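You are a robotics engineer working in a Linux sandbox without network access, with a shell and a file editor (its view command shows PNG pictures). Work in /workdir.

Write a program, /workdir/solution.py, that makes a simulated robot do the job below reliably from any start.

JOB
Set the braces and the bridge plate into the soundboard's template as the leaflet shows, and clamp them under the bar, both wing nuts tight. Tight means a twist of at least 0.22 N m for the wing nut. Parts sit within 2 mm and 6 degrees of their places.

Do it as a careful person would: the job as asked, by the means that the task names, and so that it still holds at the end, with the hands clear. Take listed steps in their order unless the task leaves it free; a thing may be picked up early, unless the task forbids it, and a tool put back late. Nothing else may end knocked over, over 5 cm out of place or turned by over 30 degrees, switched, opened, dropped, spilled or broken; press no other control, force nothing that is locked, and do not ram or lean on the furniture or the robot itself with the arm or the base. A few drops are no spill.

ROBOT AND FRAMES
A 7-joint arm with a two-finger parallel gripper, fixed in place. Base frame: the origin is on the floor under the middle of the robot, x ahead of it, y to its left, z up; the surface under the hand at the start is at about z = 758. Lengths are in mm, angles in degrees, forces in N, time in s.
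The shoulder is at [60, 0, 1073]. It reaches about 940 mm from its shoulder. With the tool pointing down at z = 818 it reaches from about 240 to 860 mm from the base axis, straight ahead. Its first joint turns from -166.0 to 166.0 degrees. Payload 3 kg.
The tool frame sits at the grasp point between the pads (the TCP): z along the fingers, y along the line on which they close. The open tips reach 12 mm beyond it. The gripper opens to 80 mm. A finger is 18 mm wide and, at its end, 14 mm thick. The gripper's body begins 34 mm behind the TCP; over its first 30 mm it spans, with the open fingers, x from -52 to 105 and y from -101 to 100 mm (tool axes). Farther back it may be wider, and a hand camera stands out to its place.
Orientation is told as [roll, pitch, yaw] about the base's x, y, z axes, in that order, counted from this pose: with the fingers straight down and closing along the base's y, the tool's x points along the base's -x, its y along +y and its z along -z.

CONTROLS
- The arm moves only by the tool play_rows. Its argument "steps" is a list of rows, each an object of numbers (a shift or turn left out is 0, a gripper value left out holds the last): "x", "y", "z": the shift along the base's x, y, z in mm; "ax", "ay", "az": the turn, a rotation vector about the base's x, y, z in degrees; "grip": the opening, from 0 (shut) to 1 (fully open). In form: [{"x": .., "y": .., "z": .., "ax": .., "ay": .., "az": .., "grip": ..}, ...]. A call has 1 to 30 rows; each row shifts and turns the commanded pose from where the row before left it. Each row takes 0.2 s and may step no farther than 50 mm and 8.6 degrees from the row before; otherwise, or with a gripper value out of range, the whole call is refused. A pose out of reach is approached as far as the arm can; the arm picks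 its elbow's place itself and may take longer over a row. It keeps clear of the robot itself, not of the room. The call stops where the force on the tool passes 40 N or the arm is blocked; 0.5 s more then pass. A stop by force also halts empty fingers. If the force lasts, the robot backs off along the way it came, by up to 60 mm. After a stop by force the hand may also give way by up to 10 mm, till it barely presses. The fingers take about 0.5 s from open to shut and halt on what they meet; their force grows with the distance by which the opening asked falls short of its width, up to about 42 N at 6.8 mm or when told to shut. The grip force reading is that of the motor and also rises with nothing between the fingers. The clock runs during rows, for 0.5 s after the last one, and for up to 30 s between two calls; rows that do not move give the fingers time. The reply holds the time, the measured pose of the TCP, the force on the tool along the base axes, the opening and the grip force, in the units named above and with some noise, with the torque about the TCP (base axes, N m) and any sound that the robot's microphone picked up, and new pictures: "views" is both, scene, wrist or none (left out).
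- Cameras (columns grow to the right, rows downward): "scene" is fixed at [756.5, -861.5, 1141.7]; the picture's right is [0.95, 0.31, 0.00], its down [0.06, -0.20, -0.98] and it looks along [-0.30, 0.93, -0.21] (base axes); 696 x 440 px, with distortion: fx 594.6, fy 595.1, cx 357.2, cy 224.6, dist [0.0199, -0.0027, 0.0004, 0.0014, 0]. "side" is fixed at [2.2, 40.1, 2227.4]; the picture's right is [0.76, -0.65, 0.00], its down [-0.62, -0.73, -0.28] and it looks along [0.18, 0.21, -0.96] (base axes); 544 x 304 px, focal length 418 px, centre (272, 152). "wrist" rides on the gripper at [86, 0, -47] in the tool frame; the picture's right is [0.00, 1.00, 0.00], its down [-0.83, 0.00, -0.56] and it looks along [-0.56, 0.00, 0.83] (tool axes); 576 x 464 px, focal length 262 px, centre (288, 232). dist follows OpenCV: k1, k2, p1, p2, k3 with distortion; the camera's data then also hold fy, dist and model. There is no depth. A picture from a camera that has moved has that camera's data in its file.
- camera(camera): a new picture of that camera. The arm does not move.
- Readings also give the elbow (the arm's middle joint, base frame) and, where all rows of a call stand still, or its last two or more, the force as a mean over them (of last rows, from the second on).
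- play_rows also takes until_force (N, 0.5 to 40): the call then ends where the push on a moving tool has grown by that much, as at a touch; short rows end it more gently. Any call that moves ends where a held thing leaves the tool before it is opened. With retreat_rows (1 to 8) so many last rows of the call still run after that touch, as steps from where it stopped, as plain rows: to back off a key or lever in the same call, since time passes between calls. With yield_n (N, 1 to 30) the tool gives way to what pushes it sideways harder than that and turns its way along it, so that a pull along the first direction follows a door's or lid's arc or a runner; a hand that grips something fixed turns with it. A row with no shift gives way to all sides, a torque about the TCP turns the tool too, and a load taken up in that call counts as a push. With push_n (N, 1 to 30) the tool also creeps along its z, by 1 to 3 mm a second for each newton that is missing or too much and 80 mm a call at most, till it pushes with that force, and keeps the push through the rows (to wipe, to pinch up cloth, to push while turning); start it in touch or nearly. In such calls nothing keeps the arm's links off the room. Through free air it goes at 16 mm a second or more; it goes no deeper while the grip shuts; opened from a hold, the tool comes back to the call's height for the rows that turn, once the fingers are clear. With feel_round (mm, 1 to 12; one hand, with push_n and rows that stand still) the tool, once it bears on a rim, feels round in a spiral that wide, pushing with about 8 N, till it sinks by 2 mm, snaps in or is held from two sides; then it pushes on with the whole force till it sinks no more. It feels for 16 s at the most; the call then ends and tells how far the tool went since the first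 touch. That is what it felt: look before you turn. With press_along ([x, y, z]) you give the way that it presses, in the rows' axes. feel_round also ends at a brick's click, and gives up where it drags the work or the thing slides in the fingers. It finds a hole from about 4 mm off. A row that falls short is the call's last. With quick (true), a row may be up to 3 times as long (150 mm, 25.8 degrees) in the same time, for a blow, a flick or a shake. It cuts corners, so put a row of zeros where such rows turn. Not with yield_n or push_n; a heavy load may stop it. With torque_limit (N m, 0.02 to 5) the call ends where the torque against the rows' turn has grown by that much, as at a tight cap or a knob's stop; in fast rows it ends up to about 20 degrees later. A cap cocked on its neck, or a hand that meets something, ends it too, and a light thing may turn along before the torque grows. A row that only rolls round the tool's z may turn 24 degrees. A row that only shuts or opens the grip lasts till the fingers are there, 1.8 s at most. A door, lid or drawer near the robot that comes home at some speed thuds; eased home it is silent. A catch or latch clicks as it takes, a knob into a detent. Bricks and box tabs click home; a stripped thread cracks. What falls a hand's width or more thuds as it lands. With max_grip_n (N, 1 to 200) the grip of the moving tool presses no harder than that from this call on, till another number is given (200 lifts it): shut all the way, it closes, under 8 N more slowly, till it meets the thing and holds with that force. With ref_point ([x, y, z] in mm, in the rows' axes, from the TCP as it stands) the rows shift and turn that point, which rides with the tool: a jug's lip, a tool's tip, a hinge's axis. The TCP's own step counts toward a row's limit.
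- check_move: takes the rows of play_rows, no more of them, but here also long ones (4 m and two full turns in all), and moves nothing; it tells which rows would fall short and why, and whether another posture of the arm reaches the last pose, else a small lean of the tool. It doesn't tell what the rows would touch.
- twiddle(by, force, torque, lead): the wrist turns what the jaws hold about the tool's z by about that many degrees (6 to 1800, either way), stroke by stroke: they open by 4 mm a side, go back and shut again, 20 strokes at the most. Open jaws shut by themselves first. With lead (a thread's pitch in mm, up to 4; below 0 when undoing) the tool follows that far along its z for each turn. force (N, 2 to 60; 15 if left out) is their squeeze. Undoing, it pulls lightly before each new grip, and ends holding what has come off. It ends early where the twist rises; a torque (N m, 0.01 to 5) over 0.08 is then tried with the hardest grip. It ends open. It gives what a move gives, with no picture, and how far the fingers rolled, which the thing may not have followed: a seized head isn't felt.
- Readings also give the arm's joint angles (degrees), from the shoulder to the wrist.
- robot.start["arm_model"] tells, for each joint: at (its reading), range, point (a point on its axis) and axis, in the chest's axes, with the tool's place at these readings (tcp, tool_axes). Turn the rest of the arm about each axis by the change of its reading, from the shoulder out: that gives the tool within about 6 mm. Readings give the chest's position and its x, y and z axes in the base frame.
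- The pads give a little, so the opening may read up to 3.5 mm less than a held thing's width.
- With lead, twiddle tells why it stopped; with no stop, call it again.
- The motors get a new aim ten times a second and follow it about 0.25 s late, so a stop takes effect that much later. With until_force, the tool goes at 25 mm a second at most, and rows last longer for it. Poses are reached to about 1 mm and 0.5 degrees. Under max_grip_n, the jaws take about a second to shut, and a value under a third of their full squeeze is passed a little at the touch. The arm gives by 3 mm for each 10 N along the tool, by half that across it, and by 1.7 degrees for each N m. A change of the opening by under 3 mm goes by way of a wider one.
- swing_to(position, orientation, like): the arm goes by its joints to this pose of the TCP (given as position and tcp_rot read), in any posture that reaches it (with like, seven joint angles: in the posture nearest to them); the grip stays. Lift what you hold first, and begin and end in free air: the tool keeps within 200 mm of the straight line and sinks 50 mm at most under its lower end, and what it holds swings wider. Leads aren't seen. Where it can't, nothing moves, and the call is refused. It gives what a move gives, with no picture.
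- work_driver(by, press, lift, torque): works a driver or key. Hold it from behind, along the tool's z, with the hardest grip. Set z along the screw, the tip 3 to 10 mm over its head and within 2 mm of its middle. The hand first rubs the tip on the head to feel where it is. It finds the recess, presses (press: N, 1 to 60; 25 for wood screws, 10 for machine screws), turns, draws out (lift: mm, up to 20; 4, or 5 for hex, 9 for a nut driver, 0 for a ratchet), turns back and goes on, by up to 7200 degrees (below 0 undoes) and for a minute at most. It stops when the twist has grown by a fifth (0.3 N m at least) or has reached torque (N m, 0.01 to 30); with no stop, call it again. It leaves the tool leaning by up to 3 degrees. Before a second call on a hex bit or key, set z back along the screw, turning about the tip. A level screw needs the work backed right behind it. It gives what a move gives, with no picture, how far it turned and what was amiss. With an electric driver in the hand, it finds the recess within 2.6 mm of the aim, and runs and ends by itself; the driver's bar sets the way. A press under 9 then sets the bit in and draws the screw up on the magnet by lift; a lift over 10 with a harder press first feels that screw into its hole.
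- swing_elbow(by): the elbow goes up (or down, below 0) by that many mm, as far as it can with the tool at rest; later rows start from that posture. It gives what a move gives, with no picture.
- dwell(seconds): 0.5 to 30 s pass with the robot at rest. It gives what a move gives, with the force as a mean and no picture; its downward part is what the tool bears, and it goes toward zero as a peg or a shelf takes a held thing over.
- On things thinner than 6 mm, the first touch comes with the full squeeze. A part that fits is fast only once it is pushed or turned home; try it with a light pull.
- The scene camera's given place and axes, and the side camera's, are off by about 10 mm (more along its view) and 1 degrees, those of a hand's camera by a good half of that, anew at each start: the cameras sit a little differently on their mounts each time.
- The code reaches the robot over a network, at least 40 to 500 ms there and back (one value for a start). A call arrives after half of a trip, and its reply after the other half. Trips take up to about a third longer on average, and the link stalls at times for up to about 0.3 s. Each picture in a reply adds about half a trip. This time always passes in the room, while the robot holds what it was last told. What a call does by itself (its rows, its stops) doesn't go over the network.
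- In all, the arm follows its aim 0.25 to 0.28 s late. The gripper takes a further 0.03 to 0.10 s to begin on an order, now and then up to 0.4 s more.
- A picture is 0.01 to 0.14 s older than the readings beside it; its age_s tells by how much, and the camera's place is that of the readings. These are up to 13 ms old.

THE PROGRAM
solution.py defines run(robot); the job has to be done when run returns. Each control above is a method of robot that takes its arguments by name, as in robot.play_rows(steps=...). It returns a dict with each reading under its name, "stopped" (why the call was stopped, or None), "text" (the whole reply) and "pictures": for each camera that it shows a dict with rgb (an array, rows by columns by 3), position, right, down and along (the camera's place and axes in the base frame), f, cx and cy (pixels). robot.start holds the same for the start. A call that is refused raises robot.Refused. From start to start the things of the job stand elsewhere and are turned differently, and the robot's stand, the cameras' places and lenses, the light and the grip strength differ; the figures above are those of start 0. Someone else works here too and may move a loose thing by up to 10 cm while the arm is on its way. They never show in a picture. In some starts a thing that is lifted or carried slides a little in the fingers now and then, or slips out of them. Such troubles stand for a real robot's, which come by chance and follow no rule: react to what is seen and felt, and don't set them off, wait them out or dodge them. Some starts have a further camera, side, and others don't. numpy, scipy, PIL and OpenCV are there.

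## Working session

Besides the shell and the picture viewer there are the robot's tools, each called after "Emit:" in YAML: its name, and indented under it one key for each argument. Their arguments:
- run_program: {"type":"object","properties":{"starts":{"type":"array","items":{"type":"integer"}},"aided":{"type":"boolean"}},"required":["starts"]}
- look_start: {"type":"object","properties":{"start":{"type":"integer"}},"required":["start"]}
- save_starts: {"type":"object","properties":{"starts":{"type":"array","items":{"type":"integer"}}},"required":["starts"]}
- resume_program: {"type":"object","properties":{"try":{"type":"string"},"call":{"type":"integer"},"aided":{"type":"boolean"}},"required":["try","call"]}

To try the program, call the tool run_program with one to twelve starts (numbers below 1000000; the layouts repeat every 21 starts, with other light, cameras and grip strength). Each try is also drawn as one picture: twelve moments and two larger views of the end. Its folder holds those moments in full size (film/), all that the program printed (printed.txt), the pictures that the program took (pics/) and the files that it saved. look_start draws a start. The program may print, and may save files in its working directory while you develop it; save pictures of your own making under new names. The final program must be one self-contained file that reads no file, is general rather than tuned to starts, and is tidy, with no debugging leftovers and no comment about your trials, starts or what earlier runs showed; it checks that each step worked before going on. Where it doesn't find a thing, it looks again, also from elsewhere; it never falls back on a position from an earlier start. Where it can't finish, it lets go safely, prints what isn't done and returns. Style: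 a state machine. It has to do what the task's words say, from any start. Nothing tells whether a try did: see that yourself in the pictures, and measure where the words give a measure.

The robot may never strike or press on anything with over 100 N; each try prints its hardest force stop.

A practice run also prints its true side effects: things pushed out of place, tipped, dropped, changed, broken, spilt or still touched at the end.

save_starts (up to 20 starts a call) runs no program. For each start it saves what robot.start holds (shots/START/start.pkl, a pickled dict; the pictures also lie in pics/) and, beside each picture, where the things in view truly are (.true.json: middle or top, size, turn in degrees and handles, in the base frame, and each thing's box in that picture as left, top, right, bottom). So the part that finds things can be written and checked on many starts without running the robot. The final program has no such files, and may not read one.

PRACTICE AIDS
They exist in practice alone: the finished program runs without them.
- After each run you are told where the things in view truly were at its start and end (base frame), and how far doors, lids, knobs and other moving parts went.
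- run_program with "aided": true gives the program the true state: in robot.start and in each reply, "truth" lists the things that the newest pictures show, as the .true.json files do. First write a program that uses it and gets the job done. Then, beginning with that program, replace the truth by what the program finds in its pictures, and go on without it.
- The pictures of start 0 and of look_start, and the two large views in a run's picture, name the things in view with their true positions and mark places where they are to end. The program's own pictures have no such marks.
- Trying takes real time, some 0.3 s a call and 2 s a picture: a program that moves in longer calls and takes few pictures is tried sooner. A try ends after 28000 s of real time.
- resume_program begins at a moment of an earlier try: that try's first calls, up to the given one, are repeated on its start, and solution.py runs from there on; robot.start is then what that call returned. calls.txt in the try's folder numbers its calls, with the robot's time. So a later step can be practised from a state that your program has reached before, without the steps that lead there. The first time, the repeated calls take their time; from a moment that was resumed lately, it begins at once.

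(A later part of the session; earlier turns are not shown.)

```bash
cd /workdir && cat dev/src/60_job.py
```

```text
# ---------------------------------------------------------------------------- the job

# Poses of the hand: x, y, z, heading, pitch.
CALIBRATION_POSES = [(0, -40, 250, 90, 15), (-30, -20, 170, 170, 10), (40, 0, 140, 90, 28),
                     (40, -70, 130, 90, -10), (100, -20, 170, 10, 10)]
SURVEY_POSES = [(250, -170, 250, 90, 12), (460, -170, 250, 80, 12), (450, 60, 250, 70, 12),
                (260, 70, 250, 80, 12), (-240, -150, 250, 90, 12), (-400, -150, 250, 105, 12),
                (-330, 40, 250, 110, 12)]
BOARD_POSES = [(-110, -50, 170, 90, 18), (0, 40, 170, 90, 18), (110, -50, 170, 90, 18),
               (0, -170, 170, 90, 12)]
SEARCH_SHIFTS = [(0, 0, 0, 0, 0), (50, 40, -40, -25, 5), (-50, 40, -40, 25, 5)]
PARKING_POSE = (0, -60, 330, 90, 0)
LOOKING_GAP = 70.0
TURNING_GAP = 50.0
NEAR_SEAT = (1.5, 1.5, 2, 2, 2, 1)
MAX_SETBACKS = 10
MAX_ROUNDS = 16
MAX_STROKES = 20
NUT_SEAT = BLOCK_TOP + CLAMP.height
TIGHT = 0.4
LIGHT_GRIP, FULL_GRIP = 7, 200


def seats_for(kind, seat):
    """The poses in which a part fits its seat."""
    yaws = range(0, 360, 30) if kind is NUT else (0,) if kind.mark or kind is PLATE else (0, 180)
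    return [seat @ pose(yaw=yaw) for yaw in yaws]


def offset_from(thing, seat):
    """How far the ends and the top of a part are from a seat at most, along x, y and z."""
    kind = thing.kind
    points = [(-kind.length / 2, 0, 0), (kind.length / 2, 0, 0), (0, 0, kind.height)]
    return np.abs(apply(thing.pose, points) - apply(seat, points)).max(0)


def is_seated(thing, seat):
    kind = thing.kind
    if kind is NUT or kind.toppled_from:
        return False
    return min(offset_from(thing, way).max() for way in seats_for(kind, seat)) < (3 if kind is CLAMP else 1.8)


def approach_height(kind):
    """How high above its seat a part is clear of what it has to go into."""
    return {BLUE: 23, CLAMP: STUD_TOP - BLOCK_TOP + 8}.get(kind, 10)


class Job:
    """A state machine. Each state is a method that does its work and returns the next state."""

    def __init__(self, robot):
        self.arm = Arm(robot)
        self.steps = [*SLOTS, (CLAMP, CLAMP_SEAT), *((NUT, pose(x, 0, STUD_TOP)) for x in STUD_X)]
        self.slack_nuts = []    # the nuts on the studs that have yet to be found tight
        self.bench = None
        self.views = []
        self.part = self.grasp = self.slide = None
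        self.hold = None        # the tool's pose in the frame of the part that it holds
        self.trail = []         # poses round which the part in work is to be looked for
        self.sources = {}       # for each kind, where a part of it was lifted from
        self.in_doubt = False   # whether the parts in the slots need a look
        self.setbacks = self.rounds = self.surveys = 0

    def run(self):
        state = self.find_board
        while state:
            try:
                state = state()
            except (Trouble, self.arm.robot.Refused) as trouble:
                print(f'{state.__name__}: {trouble}')
                self.setbacks += 1
                if state == self.finish:
                    break
                state = self.recover if self.setbacks <= MAX_SETBACKS else self.finish
        undone = [kind.name for kind, _ in self.steps] + ['tightening a wing nut'] * len(self.slack_nuts)
        if undone:
            print('Not done:', ', '.join(undone))

    # ------------------------------------------------------------------------ helpers

    @property
    def held(self):
        return Thing(self.part.kind, self.arm.tool @ inv(self.hold))

    def travel(self, goal, gap=None):
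        """Takes the hand to a pose, gently if it holds something."""
        arm = self.arm
        hand = np.r_[BODY_POINTS, finger_points(round(arm.gap)), finger_points(gap or 0)]
        if self.bench is None:
            path = arc(arm.aim, goal, arm.shoulder)
        elif self.hold is None:
            path = plan_route(arm.aim, goal, self.bench.room(), arm.shoulder, hand, 45)
        else:
            load = Thing(self.part.kind, inv(self.hold)).underside
            path = plan_route(arm.aim, goal, self.bench.room(), arm.shoulder, np.r_[hand, load], 20)
            self.trail += [tool @ inv(self.hold) for tool in path]
        arm.follow(path, [gap])
        arm.raise_elbow()

    def look_from(self, poses):
        views = []
        for tool in poses:
            self.travel(drawn_in(tool, self.arm.shoulder, self.bench and self.bench.room()), FULL_GAP)
            views.append(self.arm.look())
        return views

    def look_round(self, place, span, sides=(-55, 55)):
        """Views from above of a stretch of some length along a pose's x axis."""
        yaw = bearing(place[:3, 0])
        heading = min((yaw, yaw + 180), key=lambda heading: abs(
            wrist_turn(hand_pose(*place[:3, 3], heading), self.arm.shoulder)))
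        return self.look_from([pose(*place[:3, 3], heading) @
                               hand_pose(15 - 0.2 * span + 40 * (side == 0), side, 60 + 0.3 * span, 0)
                               for side in sides])

    def hover(self, hold):
        """Comes above a way to touch the part, and makes sure that the part is still there."""
        tool, room, fingers = self.part.stance @ hold, self.bench.room(), finger_points(LOOKING_GAP)
        height = next((h for h in (50, 65) if room.admits(raised(tool, h), fingers, 5)), 80)
        self.trail = [self.part.pose]
        self.travel(raised(tool, height), LOOKING_GAP)
        view = self.arm.look()
        slack = (0, 1, 0, 0, 0, 1) if self.part.kind is CLAMP else (1.5, 1.5, 0, 0, 0, 2)
        seen, support = fit(self.part, [view], slack, (6, 3, 1.5))
        if support < 0.15 / (1 if self.part.kind is NUT else 1 + self.setbacks):
            raise Trouble(f'the {self.part.kind.name} is not where it was')
        self.part.pose = seen.pose
        self.surveys = 0
        return seen.stance @ hold

    def come_near(self, tool, gap):
        """Sets the opening, and comes down to just above all that lies round the fingers' goal."""
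        arm = self.arm
        above = raised(tool, 6 - self.bench.room().headroom(apply(tool, finger_points(gap)), 8))
        arm.set_gap(gap)
        arm.follow([*line(arm.aim, above, 20), above])
        arm.correct(above, 0.7)

    def come_down(self, tool, gap):
        self.come_near(tool, gap)
        self.arm.lower(tool[2, 3], 5, 5)
        if self.arm.tool[2, 3] > tool[2, 3] + 3:
            raise Trouble('something is in the way of the fingers')
        self.arm.correct(tool, 0.9)

    def check_grip(self):
        if not -3.6 < self.arm.gap - self.part.kind.width < 1.5:
            raise Trouble(f'the {self.part.kind.name} is not between the fingers')

    def let_go(self):
        self.trail = [self.held.pose]
        self.arm.set_gap(self.part.kind.width + 2 * RELEASE_SLACK)
        self.hold = None
        self.arm.rise(40)

    def step_done(self, thing):
        self.bench.seated.append(thing)
        self.steps.pop(0)
        self.trail = []
        self.setbacks = self.rounds = 0

    def candidates(self):
        """The loose things that the next step can use."""
        return [thing for thing in self.bench.loose if thing.kind in postures(self.steps[0][0])]

    # ------------------------------------------------------------------------ looking

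    def find_board(self):
        arm = self.arm
        azimuth = bearing(arm.tool[:3, 3] - arm.shoulder)
        board = spot_board(arm.first_view) if not self.setbacks else None
        for radius, turn in product((420, 540), (0, 35, -35, 70, -70, 105, -105)):
            if board is not None:
                break
            place = arm.shoulder + apply(pose(yaw=azimuth + turn), (radius, 0, 0))
            self.travel(hand_pose(*place, azimuth + turn, 10))
            board = spot_board(arm.look())
        if board is None:
            raise Trouble('the template is not seen')
        arm.adopt(board, arm.stated_mount)
        return self.calibrate

    def calibrate(self):
        self.views = self.look_from([hand_pose(*numbers) for numbers in CALIBRATION_POSES])
        self.arm.adopt(*calibrate(self.views, self.arm.board))
        return self.survey

    def survey(self):
        """Looks over the whole bench, each time from other places."""
        shift = SEARCH_SHIFTS[self.surveys % len(SEARCH_SHIFTS)]
        poses = SURVEY_POSES + (BOARD_POSES if self.bench else [])
        views = self.views + self.look_from([hand_pose(*np.add(numbers, shift)) for numbers in poses])
        self.views = []
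        self.surveys += 1
        self.bench = self.bench or Bench(views)
        wanted = [kind for kind, _ in self.steps]
        self.bench.update(views, wanted)
        if len(self.candidates()) == wanted.count(wanted[0]):
            return self.choose
        found = []
        for trail in filter(None, [self.trail, *self.bench.leads()]):
            near = near_views(views, np.mean([place[:3, 3] for place in trail], axis=0))
            if len(near) > 1:
                found.append(trace(wanted[0], trail, near, self.bench.terrain()))
        if not found:
            return self.choose
        self.part = max(found, key=lambda pair: pair[1])[0]
        self.trail = [self.part.pose]
        return self.search

    def search(self):
        """Looks closely round the trail for the next step's part."""
        kind, seat = self.steps[0]
        points = np.array([place[:3, 3] for place in self.trail])
        middle = pose(*points.mean(0)[:2], min(points[:, 2].min(), 30), bearing(self.trail[-1][:3, 0]))
        span = min(kind.length + norm(np.ptp(points[:, :2], axis=0)) + 30, 330)
        views = self.look_round(middle, span, (-70, 0, 70))
        self.bench.loose = [thing for thing in self.bench.loose if thing is not self.part]
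        terrain = self.bench.terrain()
        thing, support = trace(kind, self.trail, views, terrain)
        if kind is not NUT and norm((middle - seat)[:2, 3]) < 60:
            in_seat, its_support = fit(Thing(kind, seat), views, NEAR_SEAT, (7, 4, 2, 1.5))
            if its_support > support - 0.05 and can_rest(in_seat, terrain):
                thing, support = in_seat, its_support
        found = support > (0.3 if kind is NUT else 0.45)
        if found:
            self.bench.add(thing)
        return self.choose if found or self.surveys else self.survey

    def choose(self):
        """Picks the part for the next step, and the way to get hold of it."""
        self.rounds += 1
        if self.rounds > MAX_ROUNDS or not self.steps + self.slack_nuts:
            return self.finish
        self.arm.unwind(hand_pose(*PARKING_POSE))
        if self.slack_nuts:
            return self.run_nut_down
        kind, seat = self.steps[0]
        seats, shoulder = seats_for(kind, seat), self.arm.shoulder
        rooms = {thing: self.bench.room(thing) for thing in self.candidates()}
        if not rooms:
            print(f'The {kind.name} is not found.')
            return self.survey if self.surveys < len(SEARCH_SHIFTS) else self.finish
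        for thing in rooms:
            if is_seated(thing, seat):
                self.bench.loose.remove(thing)
                self.step_done(Thing(kind, seat))
                return self.choose
        if self.in_doubt:
            return self.inspect
        goals = {thing: goals_for(thing, seats, room, shoulder) for thing, room in rooms.items()}
        grasps = {thing: plan_grasp(thing, goals[thing], room, shoulder) for thing, room in rooms.items()}
        self.part = min(grasps, key=lambda thing: (
            thing.pose[2, 3] < 5, grasps[thing].cost if grasps[thing] else np.inf))
        self.grasp = grasps[self.part]
        if self.grasp and self.grasp.cost < max(17 - 3 * self.setbacks, 12):
            return self.take

        def ease(moved):
            grasp = plan_grasp(moved, goals[self.part], room, shoulder, 12)
            return grasp and 13 - grasp.cost

        def nearness(moved):
            gain = norm(self.part.pose[:2, 3] - shoulder[:2]) - norm(moved.pose[:2, 3] - shoulder[:2])
            return gain > 45 and gain

        room, floor = rooms[self.part], self.bench.floor(self.part)
        self.slide = plan_slide(self.part, room, floor, shoulder, ease)
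        if not self.slide and self.grasp:
            return self.take
        self.slide = self.slide or plan_slide(self.part, room, floor, shoulder, nearness)
        if not self.slide:
            raise Trouble(f'the hand has no room at the {kind.name}')
        return self.slide_clear

    def inspect(self):
        """Any part that has left its slot is to be set again."""
        self.in_doubt, self.part, self.trail = False, None, []
        views = self.look_from([hand_pose(*numbers) for numbers in BOARD_POSES])
        for thing in self.bench.seated[::-1]:
            seen, support = fit(thing, views_of(thing, views), NEAR_SEAT)
            if support < 0.4 or not is_seated(seen, thing.pose):
                self.bench.seated.remove(thing)
                self.steps.insert(0, (thing.kind, thing.pose))
                self.trail = [thing.pose]
        return self.search if self.trail else self.choose

    # ------------------------------------------------------------------------ handling

    def slide_clear(self):
        """Slides a part that the fingers cannot get round into the open."""
        arm, part = self.arm, self.part
        slide, shift, goal = self.slide
        tool = self.hover(slide.hold)
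        self.trail += line(part.pose, goal, 5)
        if slide.play:
            self.come_down(tool, slide.gap)
            start = arm.aim
            arm.play(line(start, shift @ start, 5), until_force=8)
            arm.follow(line(arm.aim, start, 3)[:1])
        elif slide.pinch:
            self.come_down(tool, slide.gap)
            arm.grip(LIGHT_GRIP)
            arm.play(line(arm.aim, raised(shift @ arm.aim, 1), 5), until_force=8)
            arm.set_gap(slide.gap)
        else:
            self.come_near(tool, slide.gap)
            if not arm.lower(tool[2, 3] - 4, 2) or arm.tool[2, 3] > tool[2, 3] + 3:
                raise Trouble(f'the top of the {part.kind.name} is not felt')
            arm.press([arm.aim] * 4, 7)
            top = arm.aim
            for stage in line(top, shift @ top, 16):
                arm.press(line(arm.aim, raised(stage, arm.aim[2, 3] - top[2, 3]), 4), 7)
                if arm.tool[2, 3] < top[2, 3] - 3:
                    break
        arm.rise(30)
        return self.search

    def take(self):
        arm, part, grasp = self.arm, self.part, self.grasp
        self.come_down(self.hover(grasp.hold), grasp.gap)
        if part.kind.tilt:
            arm.lower(arm.tool[2, 3] - 4, 3, 0.7)
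        arm.grip(LIGHT_GRIP if part.kind.tilt else FULL_GRIP)
        self.check_grip()
        offset = step_between(grasp.hold, inv(part.stance) @ arm.tool)
        self.hold = pose(offset[0], 0, offset[2]) @ grasp.hold
        self.bench.loose.remove(part)
        if part.kind is BLUE and offset_from(part, grasp.seat)[:2].max() < 8:
            return self.press_home
        self.sources[part.kind] = part.stance
        arm.rise(12)
        self.check_grip()
        return self.carry

    def carry(self):
        kind = self.part.kind
        if kind is NUT:
            stud = self.steps[0][1][:3, 3]
            turn = self.stroke_end(stud) + 180 - heading_and_lean(self.hold)[0]
            self.grasp.seat = pose(*stud, turn)
            for place in way_round_board(self.held.pose[:2, 3], stud):
                turn = bearing(place - self.arm.shoulder[:2]) + 45 - heading_and_lean(self.hold)[0]
                self.travel(pose(*place, 22, turn) @ self.hold)
        self.travel(raised(self.grasp.seat @ self.hold, approach_height(kind)))
        return self.start_nut if kind is NUT else self.stand_up if kind.toppled_from else self.seat

    def line_up(self, attempt):
        """Brings the held part just above its seat. Returns the tool's pose for the seated part."""
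        arm, height = self.arm, approach_height(self.part.kind)
        if attempt:
            arm.rise(self.grasp.seat[2, 3] + height - self.held.pose[2, 3])
        self.check_grip()
        goal = self.grasp.seat @ self.hold
        above = raised(goal, height - 3)
        arm.follow([*line(arm.aim, above, 10), above])
        arm.correct(above, 0.5)
        return goal

    def stand_up(self):
        """Lets a toppled part tip back onto its foot."""
        self.arm.lower(self.line_up(0)[2, 3] - 3, 3)
        self.arm.rise(1)
        self.let_go()
        if not self.part.kind.tilt:
            self.trail = [landing(self.part.kind, self.grasp.seat).pose]
        return self.search

    def push_in(self, slack):
        """Lowers the held part and feels round wherever it bears on a rim. Tells whether it is down."""
        arm, goal = self.arm, self.grasp.seat @ self.hold
        tips = apply(goal, finger_points(self.part.kind.width))
        home = goal[2, 3] + max(TEMPLATE_TOP - tips[:, 2].min(), 0)
        for _ in range(4):
            arm.lower(home - 3, 3)
            before = arm.tool[2, 3]
            if before > home + 1:
                arm.press([arm.aim] * 2, 8, feel_round=4 if self.part.kind is CLAMP else 3)
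            if norm((arm.tool - goal)[:2, 3]) > 5:
                break
            if arm.tool[2, 3] < home + slack:
                return True
            if arm.tool[2, 3] > before - 1.5:
                break
        return False

    def seat(self):
        """The blue brace gets one attempt, since lifting it again may pull the red one out."""
        for attempt in range(3):
            self.line_up(attempt)
            if self.push_in(1 + 0.5 * attempt) or self.part.kind is BLUE:
                return self.check_seated
        self.in_doubt = True
        raise Trouble(f'the {self.part.kind.name} does not go into its place')

    def press_home(self):
        """Seats the blue brace from where it hangs at the crossing."""
        arm, goal = self.arm, self.grasp.seat @ self.hold
        for _ in range(2):
            arm.play(line(arm.aim, raised(goal, arm.tool[2, 3] - goal[2, 3]), 1.5), until_force=5)
            if self.push_in(1.5):
                return self.check_seated
        self.in_doubt = True
        raise Trouble(f'the {BLUE.name} does not go into its place')

    def check_seated(self):
        self.let_go()
        self.in_doubt = self.steps[1][0] is CLAMP
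        self.part = Thing(self.part.kind, self.grasp.seat)
        self.bench.loose.append(self.part)
        views = self.look_round(self.part.pose, min(self.part.kind.length, 230))
        seen, support = fit(self.part, views, NEAR_SEAT, (7, 4, 2, 1.5))
        return self.choose if support > 0.45 and is_seated(seen, self.part.pose) else self.search

    # ------------------------------------------------------------------------ the nuts

    def stroke_end(self, stud):
        """The heading at which a clockwise stroke of the wrist ends."""
        return bearing(stud - self.arm.shoulder) - 45

    def start_nut(self):
        """Sets the nut on its stud and turns it under a light push until the thread takes it."""
        arm, axis = self.arm, self.grasp.seat[:2, 3]
        for attempt in range(3):
            goal = self.line_up(attempt)
            arm.lower(goal[2, 3] - 7, 3)
            if attempt:
                arm.press([arm.aim] * 2, 5, feel_round=2)
            arm.press(screw(arm.aim, axis, 180, 0, 8), 4)
            if arm.tool[2, 3] < goal[2, 3] - 3.5:
                nut = Thing(NUT, pose(*axis, self.held.pose[2, 3], bearing(self.held.pose[:3, 0])))
                arm.set_gap(TURNING_GAP)
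                self.hold = None
                self.step_done(nut)
                self.slack_nuts = [thing for thing in self.bench.seated[::-1] if thing.kind is NUT]
                return self.run_nut_down
            arm.rise(approach_height(NUT))
            arm.follow(screw(arm.aim, axis, -180, 0, 8))
        raise Trouble('the wing nut does not go onto its stud')

    def run_nut_down(self):
        """Half a turn at a time, with the fingers on the hub, until the nut is tight."""
        arm, nut = self.arm, self.slack_nuts[0]
        axis, last = nut.pose[:2, 3], self.stroke_end(nut.pose[:3, 3])

        def tool_at(turn):
            return hand_pose(*axis, NUT_SEAT + TIP + 4, last + turn)

        def turn_left():
            return (heading_and_lean(arm.aim)[0] - last + 60) % 360 - 60

        if norm(arm.tool[:2, 3] - axis) > 15 or arm.tool[2, 3] > STUD_TOP + 30:
            self.travel(raised(tool_at(90), 40), TURNING_GAP)
            arm.lower(tool_at(90)[2, 3], 5, 5)
        arm.follow(line(arm.aim, tool_at(turn_left()), 5))
        arm.correct(tool_at(turn_left()), 0.5)
        for _ in range(MAX_STROKES):
            turn = (bearing(nut.pose[:3, 0]) - last - 30) % 180 + 30
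            arm.follow(screw(arm.aim, axis, turn_left() - turn, arm.aim[2, 3] - tool_at(0)[2, 3], 22.5))
            arm.play([arm.aim], [0])
            if arm.gap < NUT.width - 4:
                self.bench.seated.remove(nut)
                self.slack_nuts = []
                self.steps.insert(0, (NUT, pose(*axis, STUD_TOP)))
                self.trail = [nut.pose]
                raise Trouble('the wing nut has come off its stud')
            pace = 22.5 if nut.pose[2, 3] > NUT_SEAT + 2.5 else 9
            tight = (arm.play(screw(arm.aim, axis, turn, turn * THREAD_PITCH / 360, pace), torque_limit=0.2)
                     and self.tighten(axis, turn_left() + 15))
            z = nut.pose[2, 3] - (turn - turn_left()) * THREAD_PITCH / 360
            nut.pose = pose(*axis, max(z, NUT_SEAT), last + turn_left())
            arm.set_gap(TURNING_GAP)
            if tight and z < NUT_SEAT + 4:
                arm.rise(45)
                self.slack_nuts.pop(0)
                return self.choose
            if tight:
                break
        raise Trouble('the wing nut does not get tight on the bar')

    def tighten(self, axis, angle):
        """Turns on in small steps, by an angle at most. Tells whether the nut is tight."""
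        arm = self.arm
        for tool in screw(arm.aim, axis, max(angle, 3), 0, 3):
            if arm.reading['torque'][2] > TIGHT - 0.05 and arm.twist() > TIGHT:
                return True
            arm.follow([tool])
        return False

    # ------------------------------------------------------------------------ trouble and end

    def clear_hand(self):
        """Sets what the hand holds down where it came from, and lifts the empty hand."""
        arm = self.arm
        if self.hold is not None and arm.gap > self.part.kind.width - 3.6:
            back = self.sources[self.part.kind] @ self.hold
            self.travel(raised(back, 15))
            arm.lower(back[2, 3] - 4, 3)
            self.let_go()
        elif self.hold is not None:
            self.trail = last_stretch(self.trail, self.held.pose)
        elif arm.gap > 1:
            arm.set_gap(arm.gap + 2 * RELEASE_SLACK)
        self.hold = None
        arm.rise(max(130 - arm.tool[2, 3], 0) if self.bench else 0)

    def recover(self):
        had_part = self.hold is not None
        self.clear_hand()
        if self.bench is None:
            self.arm.adopt(np.eye(4), self.arm.stated_mount)
            return self.find_board
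        self.arm.unwind(hand_pose(*PARKING_POSE))
        if self.slack_nuts:
            return self.run_nut_down
        near_first = self.steps[0][0] is NUT
        return self.search if self.trail and (had_part or self.setbacks % 2 == near_first) else self.survey

    def finish(self):
        try:
            self.clear_hand()
        except Trouble:
            self.arm.lower(TIP, 3, 5)
            self.arm.set_gap(self.arm.gap + 2 * RELEASE_SLACK)
            self.hold = None
        if self.bench:
            self.travel(hand_pose(*PARKING_POSE), FULL_GAP)


def run(robot):
    Job(robot).run()
```

```bash
cd /workdir && cat dev/src/40_plan.py
```

```text
# ---------------------------------------------------------------------------- planning

WORK_AREA = (620.0, 350.0)
CLUTTER_HEIGHT = 30.0
MAX_STRETCH = 708.0
MAX_WRIST_TURN = 140.0
RELEASE_SLACK = 2.5
OVERHANG = 1.5
# The gripper's body, the box on its one side, the camera on its other, and the wrist.
BODY_POINTS = np.concatenate([
    *(lattice((-x, x), (-y, y), (z, z), 8)
      for x, y, z in ((19, 96, -34), (23, 102, -43), (27, 102, -65), (32, 102, -100))),
    lattice((-53, -28), (-19, 19), (-84, -43), 9),
    *(lattice((x, x), (-19, 19), (z, z), 8) for x, z in (
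        (40, -78), (55, -70), (68, -60), (78, -53), (88, -46), (98, -56), (108, -68), (92, -86))),
    *(at_height(circle(58, 12), z) for z in (-110, -180, -260))])


@cache
def finger_points(gap):
    """Points on the tips and the outer faces of the fingers."""
    points = []
    for z, inner, outer, half in FINGER_LEVELS[:3]:
        points.append(lattice((-half, half), (gap / 2 + inner, gap / 2 + outer), (z, z), 2.5))
    points.append(lattice((-10, 10), (gap / 2 + 2, gap / 2 + 22), (-16, -16), 4))
    points = np.concatenate(points)
    return np.r_[points, points * (1, -1, 1)]


def within_reach(tool, shoulder):
    return (stretch(tool, shoulder) < MAX_STRETCH and norm((tool[:3, 3] - shoulder)[:2]) > 230 and
            abs(wrist_turn(tool, shoulder)) < MAX_WRIST_TURN and wrist_place(tool, shoulder)[2] > 115)


def strain(tool, shoulder):
    """A cost for poses near the limits of the arm."""
    return (max(stretch(tool, shoulder) - 660, 0) / 6 +
            max(abs(wrist_turn(tool, shoulder)) - 110, 0) / 10)


class Bench:
    """What is known to stand where."""

    def __init__(self, views):
        free = carve(views, 0)[0]
        wall, front = np.argmax(free.sum(0) > 60), np.argmax(free.sum(1) > 200)
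        right, back = (WORK_AREA - MAP_ORIGIN).astype(int)
        leaflet = find_leaflet(free)
        self.surface = np.zeros(MAP_SHAPE, bool)
        self.surface[front + 3:, wall + 3:] = True
        stand = apply(leaflet, lattice((-212, 212), (0, 200), (0, 0), 500))
        self.surface &= ~footprint([FIXTURE[0].corners, stand], 2)
        self.region = self.surface.copy()
        self.region[back:] = self.region[:, right:] = False
        self.fixed = np.zeros(MAP_SHAPE, np.float32)
        self.fixed[:, :wall] = 2000
        for depth in range(0, 140, 3):
            step = apply(leaflet, lattice((-214, 214), (depth, 200), (0, 0), 500))
            self.fixed[footprint([step])] = (depth + 3) / LEAFLET_SLOPE
        for solid in FIXTURE:
            self.fixed[footprint([solid.corners])] = solid.corners[:, 2].max()
        for polygon, height in ((TEMPLATE, TEMPLATE_TOP), (SOUND_HOLE, BOARD_TOP)):
            cv2.fillPoly(self.fixed, [np.round(polygon - MAP_ORIGIN).astype(np.int32)], height)
        self.loose, self.seated, self.rests = [], [], []
        self.clutter = np.zeros(MAP_SHAPE, bool)

    def update(self, views, wanted):
        """Replaces the loose things by those that the views show."""
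        self.loose = find_things(views, wanted, self.region)
        for thing in self.loose:
            if thing.kind is PLATE and thing.pose[2, 3] > REST.height / 2:
                self.rests = [Thing(REST, raised(thing.pose, -REST.height))]
        known = footprint([c for thing in self.loose + self.rests for c in thing.corners], 9)
        self.clutter = grown(grown(carve(views, 3)[1] & self.surface & ~known, -2), 3)

    def add(self, thing):
        self.loose.append(thing)
        self.clutter &= ~footprint(thing.corners, 16)

    def leads(self):
        """Trails for a part that is missing: through unknown things, and all over the board."""
        count, _, stats, centres = cv2.connectedComponentsWithStats(np.uint8(self.clutter & self.region))
        yaws = range(0, 180, 10)
        trails = [[pose(*centres[i] + MAP_ORIGIN, 0, yaw) for yaw in yaws]
                  for i in range(1, count) if stats[i, 4] > 150]
        return trails + [[pose(*point, yaw) for point in lattice((x, x + 100), (y, y + 120), (24, 24), 25)
                          for yaw in yaws] for x in (-230, -110, 10, 130) for y in (-130, 10)]

    def floor(self, thing):
        """The map of where a thing may be slid to."""
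        level = self.surface if thing.pose[2, 3] < 5 else self.fixed == TEMPLATE_TOP
        return level | footprint(thing.corners, 4)

    def terrain(self, without=None):
        """The heights of all that is known."""
        heights = self.fixed.copy()
        for thing in self.loose + self.seated + self.rests:
            for solid, corners in zip(thing.kind.solids, thing.corners) if thing is not without else ():
                cells = footprint([corners])
                places = at_height(np.argwhere(cells)[:, ::-1] + MAP_ORIGIN, 0)
                tops = [(apply(thing.pose, face[0]) - places) @ normal / normal[2] for face, normal
                        in zip(solid.faces, solid.normals @ thing.pose[:3, :3].T) if normal[2] > 0.5]
                heights[cells] = np.maximum(heights[cells], np.min(tops, axis=0))
        return heights

    def room(self, without=None):
        return Room(np.maximum(self.terrain(without), np.float32(CLUTTER_HEIGHT) * self.clutter))


class Room:
    """A height map for keeping the hand clear."""

    def __init__(self, heights):
        self.heights, self.padded = heights, {}

    def headroom(self, points, margin):
        """How high the lowest of some points is above what lies within a margin of it."""
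        if margin not in self.padded:
            kernel = cv2.getStructuringElement(cv2.MORPH_ELLIPSE, (2 * margin + 1,) * 2)
            self.padded[margin] = cv2.dilate(self.heights, kernel)
        return np.min(points[:, 2] - sample(self.padded[margin], points[:, :2] - MAP_ORIGIN))

    def admits(self, tool, fingers, margin):
        return (self.headroom(apply(tool, fingers), margin) > 0.3 and
                self.headroom(apply(tool, BODY_POINTS), margin + 2) > 2)


def wrist_turn(tool, shoulder):
    """How far the wrist is turned from the middle of its range."""
    return wrap(heading_and_lean(tool)[0] - bearing(tool[:3, 3] - shoulder) - 45)


def wrist_place(tool, shoulder):
    """Where the wrist is when the arm holds this pose with the least stretch."""
    behind = tool[:3, 3] - 207 * tool[:3, 2]
    inward = shoulder - behind
    inward -= inward @ tool[:3, 2] * tool[:3, 2]
    return behind + 88 * inward / norm(inward)


def stretch(tool, shoulder):
    return norm(wrist_place(tool, shoulder) - shoulder)


def drawn_in(tool, shoulder, room=None):
    """A pose for looking, moved toward the robot until it is within reach and clear."""
    for _ in range(30):
        if stretch(tool, shoulder) < MAX_STRETCH - 3 and (
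                room is None or room.admits(tool, finger_points(FULL_GAP), 10)):
            break
        back = (shoulder - tool[:3, 3])[:2]
        tool = pose(*back / norm(back) * 10, 3) @ tool
    return tool


def line(start, goal, pace=45.0):
    """A straight path with at most that many mm from pose to pose."""
    step = step_between(start, goal)
    count = int(max(norm(step[:3]) / pace, norm(step[3:]) / 8)) + 1
    return [stepped(start, step * k / count) for k in range(1, count + 1)]


def screw(start, axis, angle, sink, pace):
    """A clockwise turn about a vertical axis, with at most that many degrees from pose to pose."""
    count = int(np.ceil(abs(angle) / pace))
    return [pose(*axis, -sink * k / count, -angle * k / count) @ pose(*-axis) @ start
            for k in range(1, count + 1)]


def arc(start, goal, shoulder, inward=0.0, pace=45.0):
    """A path that swings round the shoulder and keeps the wrist within its range."""
    def polar(tool):
        offset = tool[:3, 3] - shoulder
        return np.r_[norm(offset[:2]), bearing(offset), offset[2], wrist_turn(tool, shoulder),
                     heading_and_lean(tool)[1]]

    def cartesian(share):
        radius, azimuth, z, turn, *lean = first + share * change
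        radius -= inward * np.sin(np.pi * share)
        place = shoulder + apply(pose(z=z, yaw=azimuth), (radius, 0, 0))
        return stepped(hand_pose(*place, azimuth + turn + 45), np.r_[0, 0, 0, lean])

    first, change = polar(start), polar(goal) - polar(start)
    change[1] = wrap(change[1])
    sweep = np.radians(change[1]) * max(first[0], first[0] + change[0])
    length = norm([abs(change[0]) + np.pi * inward, sweep, change[2]])
    turn = np.hypot(change[1] + change[3], norm(change[4:]))
    count = int(max(length, 6 * turn) / pace) + 1
    return [cartesian(k / count) for k in range(1, count + 1)]


def plan_route(start, goal, room, shoulder, points, pace):
    """The lowest clear way up, across and down for some points of the tool frame."""
    low, high = sorted((start[2, 3], goal[2, 3]))
    options = product((0, 12, 25, 40, 60, 90, 130, 180, 240), (0, 60, 130, 200))
    for lift, inward in sorted(options, key=lambda option: option[0] + option[1] / 2):
        ends = [raised(end, max(min(high, 80) + lift - end[2, 3], 0)) for end in (start, goal)]
        fine = arc(*ends, shoulder, inward, 12)
        margin = [min(10, 1 + min(k, len(fine) - 1 - k)) for k in range(len(fine))]
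        if all(norm((tool[:3, 3] - shoulder)[:2]) > 220 and room.headroom(apply(tool, points), m) > 7
               for tool, m in zip(fine, margin)):
            return (line(start, ends[0], pace) + [ends[0]] + arc(*ends, shoulder, inward, pace) +
                    [ends[1]] + line(ends[1], goal, pace))
    raise Trouble('no clear way is found')


def way_round_board(start, stud):
    """Places over the level bench by which a nut gets to a stud; a fall does least harm there."""
    side = np.sign(stud[0])
    if norm(start, np.inf) < 225 and abs(start[1]) < 142:
        return []
    front = [(x, -185) for x in side * np.array([-265, 0, 265]) if side * x > side * start[0]]
    return np.array([*front * bool(side * start[0] < 225 and (start[1] < 142 or side * start[0] < 0)),
                     (side * 265, 0)])


def last_stretch(trail, end):
    """The poses of a trail that led up to a pose on it. A fall is noticed about that late."""
    distances = np.array([norm(step_between(place, end)) for place in trail])
    return [place for place, distance in zip(trail[:distances.argmin()], distances) if distance < 110] + [end]


@dataclass
class Grasp:
    """The tool's pose in the part's frame, the opening to come with, and where the part goes."""
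    hold: np.ndarray
    gap: float
    seat: np.ndarray
    cost: float


def wing_holds():
    """Ways to grip a toppled nut by the ends of its wings, with the lowest corners of the pads."""
    ways = []
    for lean, way in product(range(0, 49, 4), (1, -1)):
        corner = hand_pose(np.interp(lean, (0, 16, 48), (13, 7.5, 5.5)), 0, 0.5, 90 - 90 * way, way * lean)
        ways.append((corner @ pose(way * PAD_HALF_WIDTH, 0, -TIP), lean / 16))
    return ways


@cache
def holds(kind):
    """Ways to grip a part across its width, the best first, with their costs."""
    if kind.tilt:
        return wing_holds()
    limit, tips, skews = kind.length / 2 - 12, (5.5, 10.5), (0,)
    if kind is NUT:
        limit, tips, skews = 0, (2,), (0, -14, 14, -28, 28)
    elif kind is PLATE:
        limit, tips = 10, (2,)
    elif kind is CLAMP:
        limit = 45
    elif kind.toppled_from:
        limit, tips = kind.length / 2 - taper(kind.length) - 4, (2,)
    offsets = np.arange(-(limit // 5), limit // 5 + 1) * 5
    # Gripped far from its notch, the blue brace pivots in the fingers and jams at the crossing.
    best_x, weight = {CLAMP: (0, 0.3), BLUE: (10, 0.2)}.get(kind, (0, 0.06))
    ways = []
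    for x, tip, skew, way, pitch in product(offsets, tips, skews, (1, -1), range(-40, 41, 8)):
        slant = abs(np.sin(np.radians(pitch)))
        depth = min(kind.top(x - 5), kind.top(x + 5)) - tip - 0.5 * PAD_HALF_WIDTH * slant
        if depth < 2.8 or kind.mark and abs(x - NOTCH_X) < 12:
            continue
        cost = abs(x - best_x) * weight + abs(pitch) / 4 + abs(skew) / 7 + max(8 - depth, 0)
        tips_pose = hand_pose(x, 0, tip + PAD_HALF_WIDTH * slant, 90 - 90 * way + skew, pitch)
        ways.append((tips_pose @ pose(z=-TIP), cost))
    return sorted(ways, key=lambda pair: pair[1])


def plan_grasp(thing, seats, room, shoulder, limit=np.inf):
    """The best grasp under a cost that suits both where a part lies and one of its seats."""
    kind, stance, best = thing.kind, thing.stance, None
    margins = {5: 0, 3: 2, 2: 6, 1: 14}
    closed = finger_points(kind.width + 2 * RELEASE_SLACK)
    opened = {margin: finger_points(kind.width + 2 * margin + 2) for margin in margins}
    for hold, cost in holds(kind):
        if cost >= limit:
            break
        lift = np.clip(0.5 - room.headroom(apply(stance @ hold, opened[1]), 1), 0, 2)
        hold, cost = raised(hold, lift), cost + 2 * lift
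        tool = stance @ hold
        if not (room.admits(tool, opened[1], 1) and within_reach(tool, shoulder)):
            continue
        margin = next(m for m in margins if room.admits(tool, opened[m], m))
        for seat in seats:
            there = raised(seat @ hold, 2 if kind is PLATE else 0)
            spare = next((m for m in margins if room.admits(there, closed, m)), None)
            if spare and within_reach(there, shoulder):
                total = (cost + margins[margin] + margins[spare] / 2 +
                         strain(tool, shoulder) + strain(there, shoulder))
                if total < limit:
                    best, limit = Grasp(hold, kind.width + 2 * margin + 2, seat, total), total
    return best


def landing(kind, ledge):
    """The brace on its foot, as it comes down from a ledge."""
    return Thing(kind.toppled_from, ledge @ pose(0, -9, -BOARD_TOP))


def ledges(kind, seats, room, shoulder):
    """Poses in which a toppled brace juts out over the board's edge, its foot outward.

    Let go there, it tips off and makes a quarter turn on its way down to the bench.
    """
    length, width = BOARD_SIZE
    ways = [pose(yaw=yaw) @ pose(x, -across / 2 - OVERHANG, BOARD_TOP)
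            for yaw, (along, across) in zip(range(0, 360, 90), [(length, width), (width, length)] * 2)
            for x in np.linspace(15 - along / 2, along / 2 - 15, 7)]
    strip = lattice((-kind.length / 2 - 5, kind.length / 2 + 5), (-25, -4), (1 - BOARD_TOP,) * 2, 4)
    clear = [way for way in ways if room.headroom(apply(way, strip), 3) > 0 and
             room.headroom(Thing(kind, way).underside, 3) > -1]
    return [way for way in clear if plan_grasp(landing(kind, way), seats, room, shoulder, 12)] or clear


def footings(nut, room, shoulder):
    """Poses in which a toppled nut is nearly upright on an end of the board, where the hand can lean far.

    If the hand cannot turn it that far, poses in which it lies on the bench so that the hand can.
    """
    def upright_ways(tilt):
        turn = set_down(nut.kind.solids, pose(pitch=tilt - nut.kind.tilt))
        return [pose(x, y, BOARD_TOP, 90 + 90 * np.sign(x) + yaw) @ turn
                for x in (-193, 193) for y in (-90, 90) for yaw in (-30, 0, 30)]

    for tilt in (5, 15, 25):
        if plan_grasp(nut, upright_ways(tilt), room, shoulder, 12):
            return upright_ways(tilt)
    ways = [Thing(nut.kind, pose(x, y, 0, yaw)) for x in (-320, 320) for y in (-140, -40) for yaw in (0, 180)]
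    return [way.pose for way in ways if room.headroom(way.underside, 12) > -1 and
            plan_grasp(way, upright_ways(25), room, shoulder, 12)]


def goals_for(thing, seats, room, shoulder):
    """Where a part goes next: to its seat, or first to where it gets back on its foot."""
    if thing.kind.tilt:
        return footings(thing, room, shoulder)
    return ledges(thing.kind, seats, room, shoulder) if thing.kind.toppled_from else seats


@dataclass
class Slide:
    """A way to slide a part: the fingers pinch it, press on its top, or rake it along from one side.

    It holds the tool's first pose and the directions to go in, both in the part's frame. A rake
    goes some way (the play) before the part has turned to it (by the skew) and moves along.
    """
    hold: np.ndarray
    gap: float
    angles: tuple
    play: float = 0.0
    skew: float = 0.0
    may_topple: bool = False
    pinch: bool = False


def pinches():
    """Ways to drag a nut by the ends of both wings, or by the faces of one."""
    ends = [(hand_pose(0, y, 10, heading + skew), 46)
            for y, skew in ((0, 0), (0, -14), (0, 14), (-4, 0), (4, 0)) for heading in (90, -90)]
    faces = [(hand_pose(x, 0, 8, heading), 12) for x in (-20, 20) for heading in (0, 180)]
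    return [Slide(tips @ pose(pitch=pitch) @ pose(z=-TIP), gap, tuple(range(0, 360, 15)), pinch=True)
            for pitch in (0, -12, 12) for tips, gap in ends + faces]


@cache
def rakes(kind):
    """Ways to push on a part's flank with the sides of both fingers, the best first.

    A tall part tilts until it lies against fingers that lean over it.
    """
    gap = float(np.clip(kind.length - 46, 4, 70))
    ways = []
    for x, side, skew, way, lean in product(
            (0, -gap / 3, gap / 3), (90, -90), (0, -12, 12, -24, 24), (1, -1), range(0, 33, 8)):
        play = (6 + (gap / 2 + 14 + abs(x)) * abs(np.tan(np.radians(skew))) +
                (kind.height - 2) * np.tan(np.radians(lean)))
        tool = (pose(yaw=skew) @ pose(x, yaw=side) @
                hand_pose(1 - play - kind.width / 2, 0, 2.5, 90 - 90 * way, way * lean) @
                pose(way * PAD_HALF_WIDTH, 0, -TIP))
        topples = np.tan(np.radians(lean)) > 0.65 * kind.width / kind.height
        ways.append((abs(x) / 4 + lean + abs(skew), Slide(tool, gap, (side + skew,), play, skew, topples)))
    return [slide for _, slide in sorted(ways, key=lambda way: way[0])]


@cache
def presses(kind):
    """Ways to press on a part with the fingertips, the best first.

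    A tall part tips over unless it goes mostly along its length.
    """
    angles = tuple(angle for angle in np.arange(28) * 90 / 7
                   if abs(np.sin(np.radians(angle))) <= 0.9 * kind.width / kind.height)
    flat = max(kind.length / 2 - taper(kind.length) - 10, 0)
    leans = [(0, 0), *((pitch, 0) for pitch in (-10, 10, -20, 20, -30, 30)),
             *((0, roll) for roll in (-8, 8, -16, 16))]
    ways = []
    for x, y, heading, (pitch, roll) in product({0, -flat, flat}, (0, -4, 4, -8, 8), range(0, 360, 30), leans):
        if not (y and (pitch or roll)):
            lowest = pose(8 * np.sign(pitch), 12 * np.sign(roll), -TIP)
            tool = hand_pose(x, y, kind.height, heading, pitch, roll) @ lowest
            ways.append((abs(x) / 20 + abs(y) / 2 + abs(pitch) / 2 + abs(roll), Slide(tool, 0, angles)))
    return [slide for _, slide in sorted(ways, key=lambda way: way[0])]


def plan_slide(thing, room, floor, shoulder, merit):
    """A short slide over the floor (a map) to a place that has some merit, or None.

    Returns the slide, the tool's shift and the part's new pose.
    """
    def shift(angle, distance):
        return pose(*apply(pose(yaw=bearing(thing.pose[:3, 0]) + angle), (distance, 0, 0)))

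    def admitted(slide, angle=0, distance=0):
        tools = (shift(angle, d) @ stance @ slide.hold for d in np.arange(distance, -10, -10).clip(0))
        return all(within_reach(tool, shoulder) and room.admits(tool, finger_points(slide.gap), margin)
                   for tool in tools)

    stance, every = thing.stance, rakes(thing.kind)
    safe = [slide for slide in every if not slide.may_topple]
    square = [slide for slide in safe if not slide.skew]
    from_above = pinches() if thing.kind is NUT else presses(thing.kind)
    for slides, margin in ((square, 3), (safe, 3), (from_above, 3), (every, 3), (from_above, 1)):
        slides = [slide for slide in slides if admitted(slide)]
        ways = {(angle, slide.skew) for slide in slides for angle in slide.angles}
        for distance in range(15, 140, 10):
            found = []
            for angle, skew in sorted(ways):
                moved = Thing(thing.kind, shift(angle, distance) @ stance @ pose(yaw=skew))
                points = moved.underside
                if (room.headroom(points, min(distance // 10, 3)) < -4 or
                        not sample(floor, points[:, :2] - MAP_ORIGIN).all()):
                    ways.remove((angle, skew))
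                    continue
                slide = next((slide for slide in slides if angle in slide.angles and
                              admitted(slide, angle, distance + slide.play)), None)
                value = slide and merit(moved)
                if value:
                    found.append((value, slide, shift(angle, distance + slide.play), moved.pose))
            if found:
                return max(found, key=lambda way: way[0])[1:]
    return None
```

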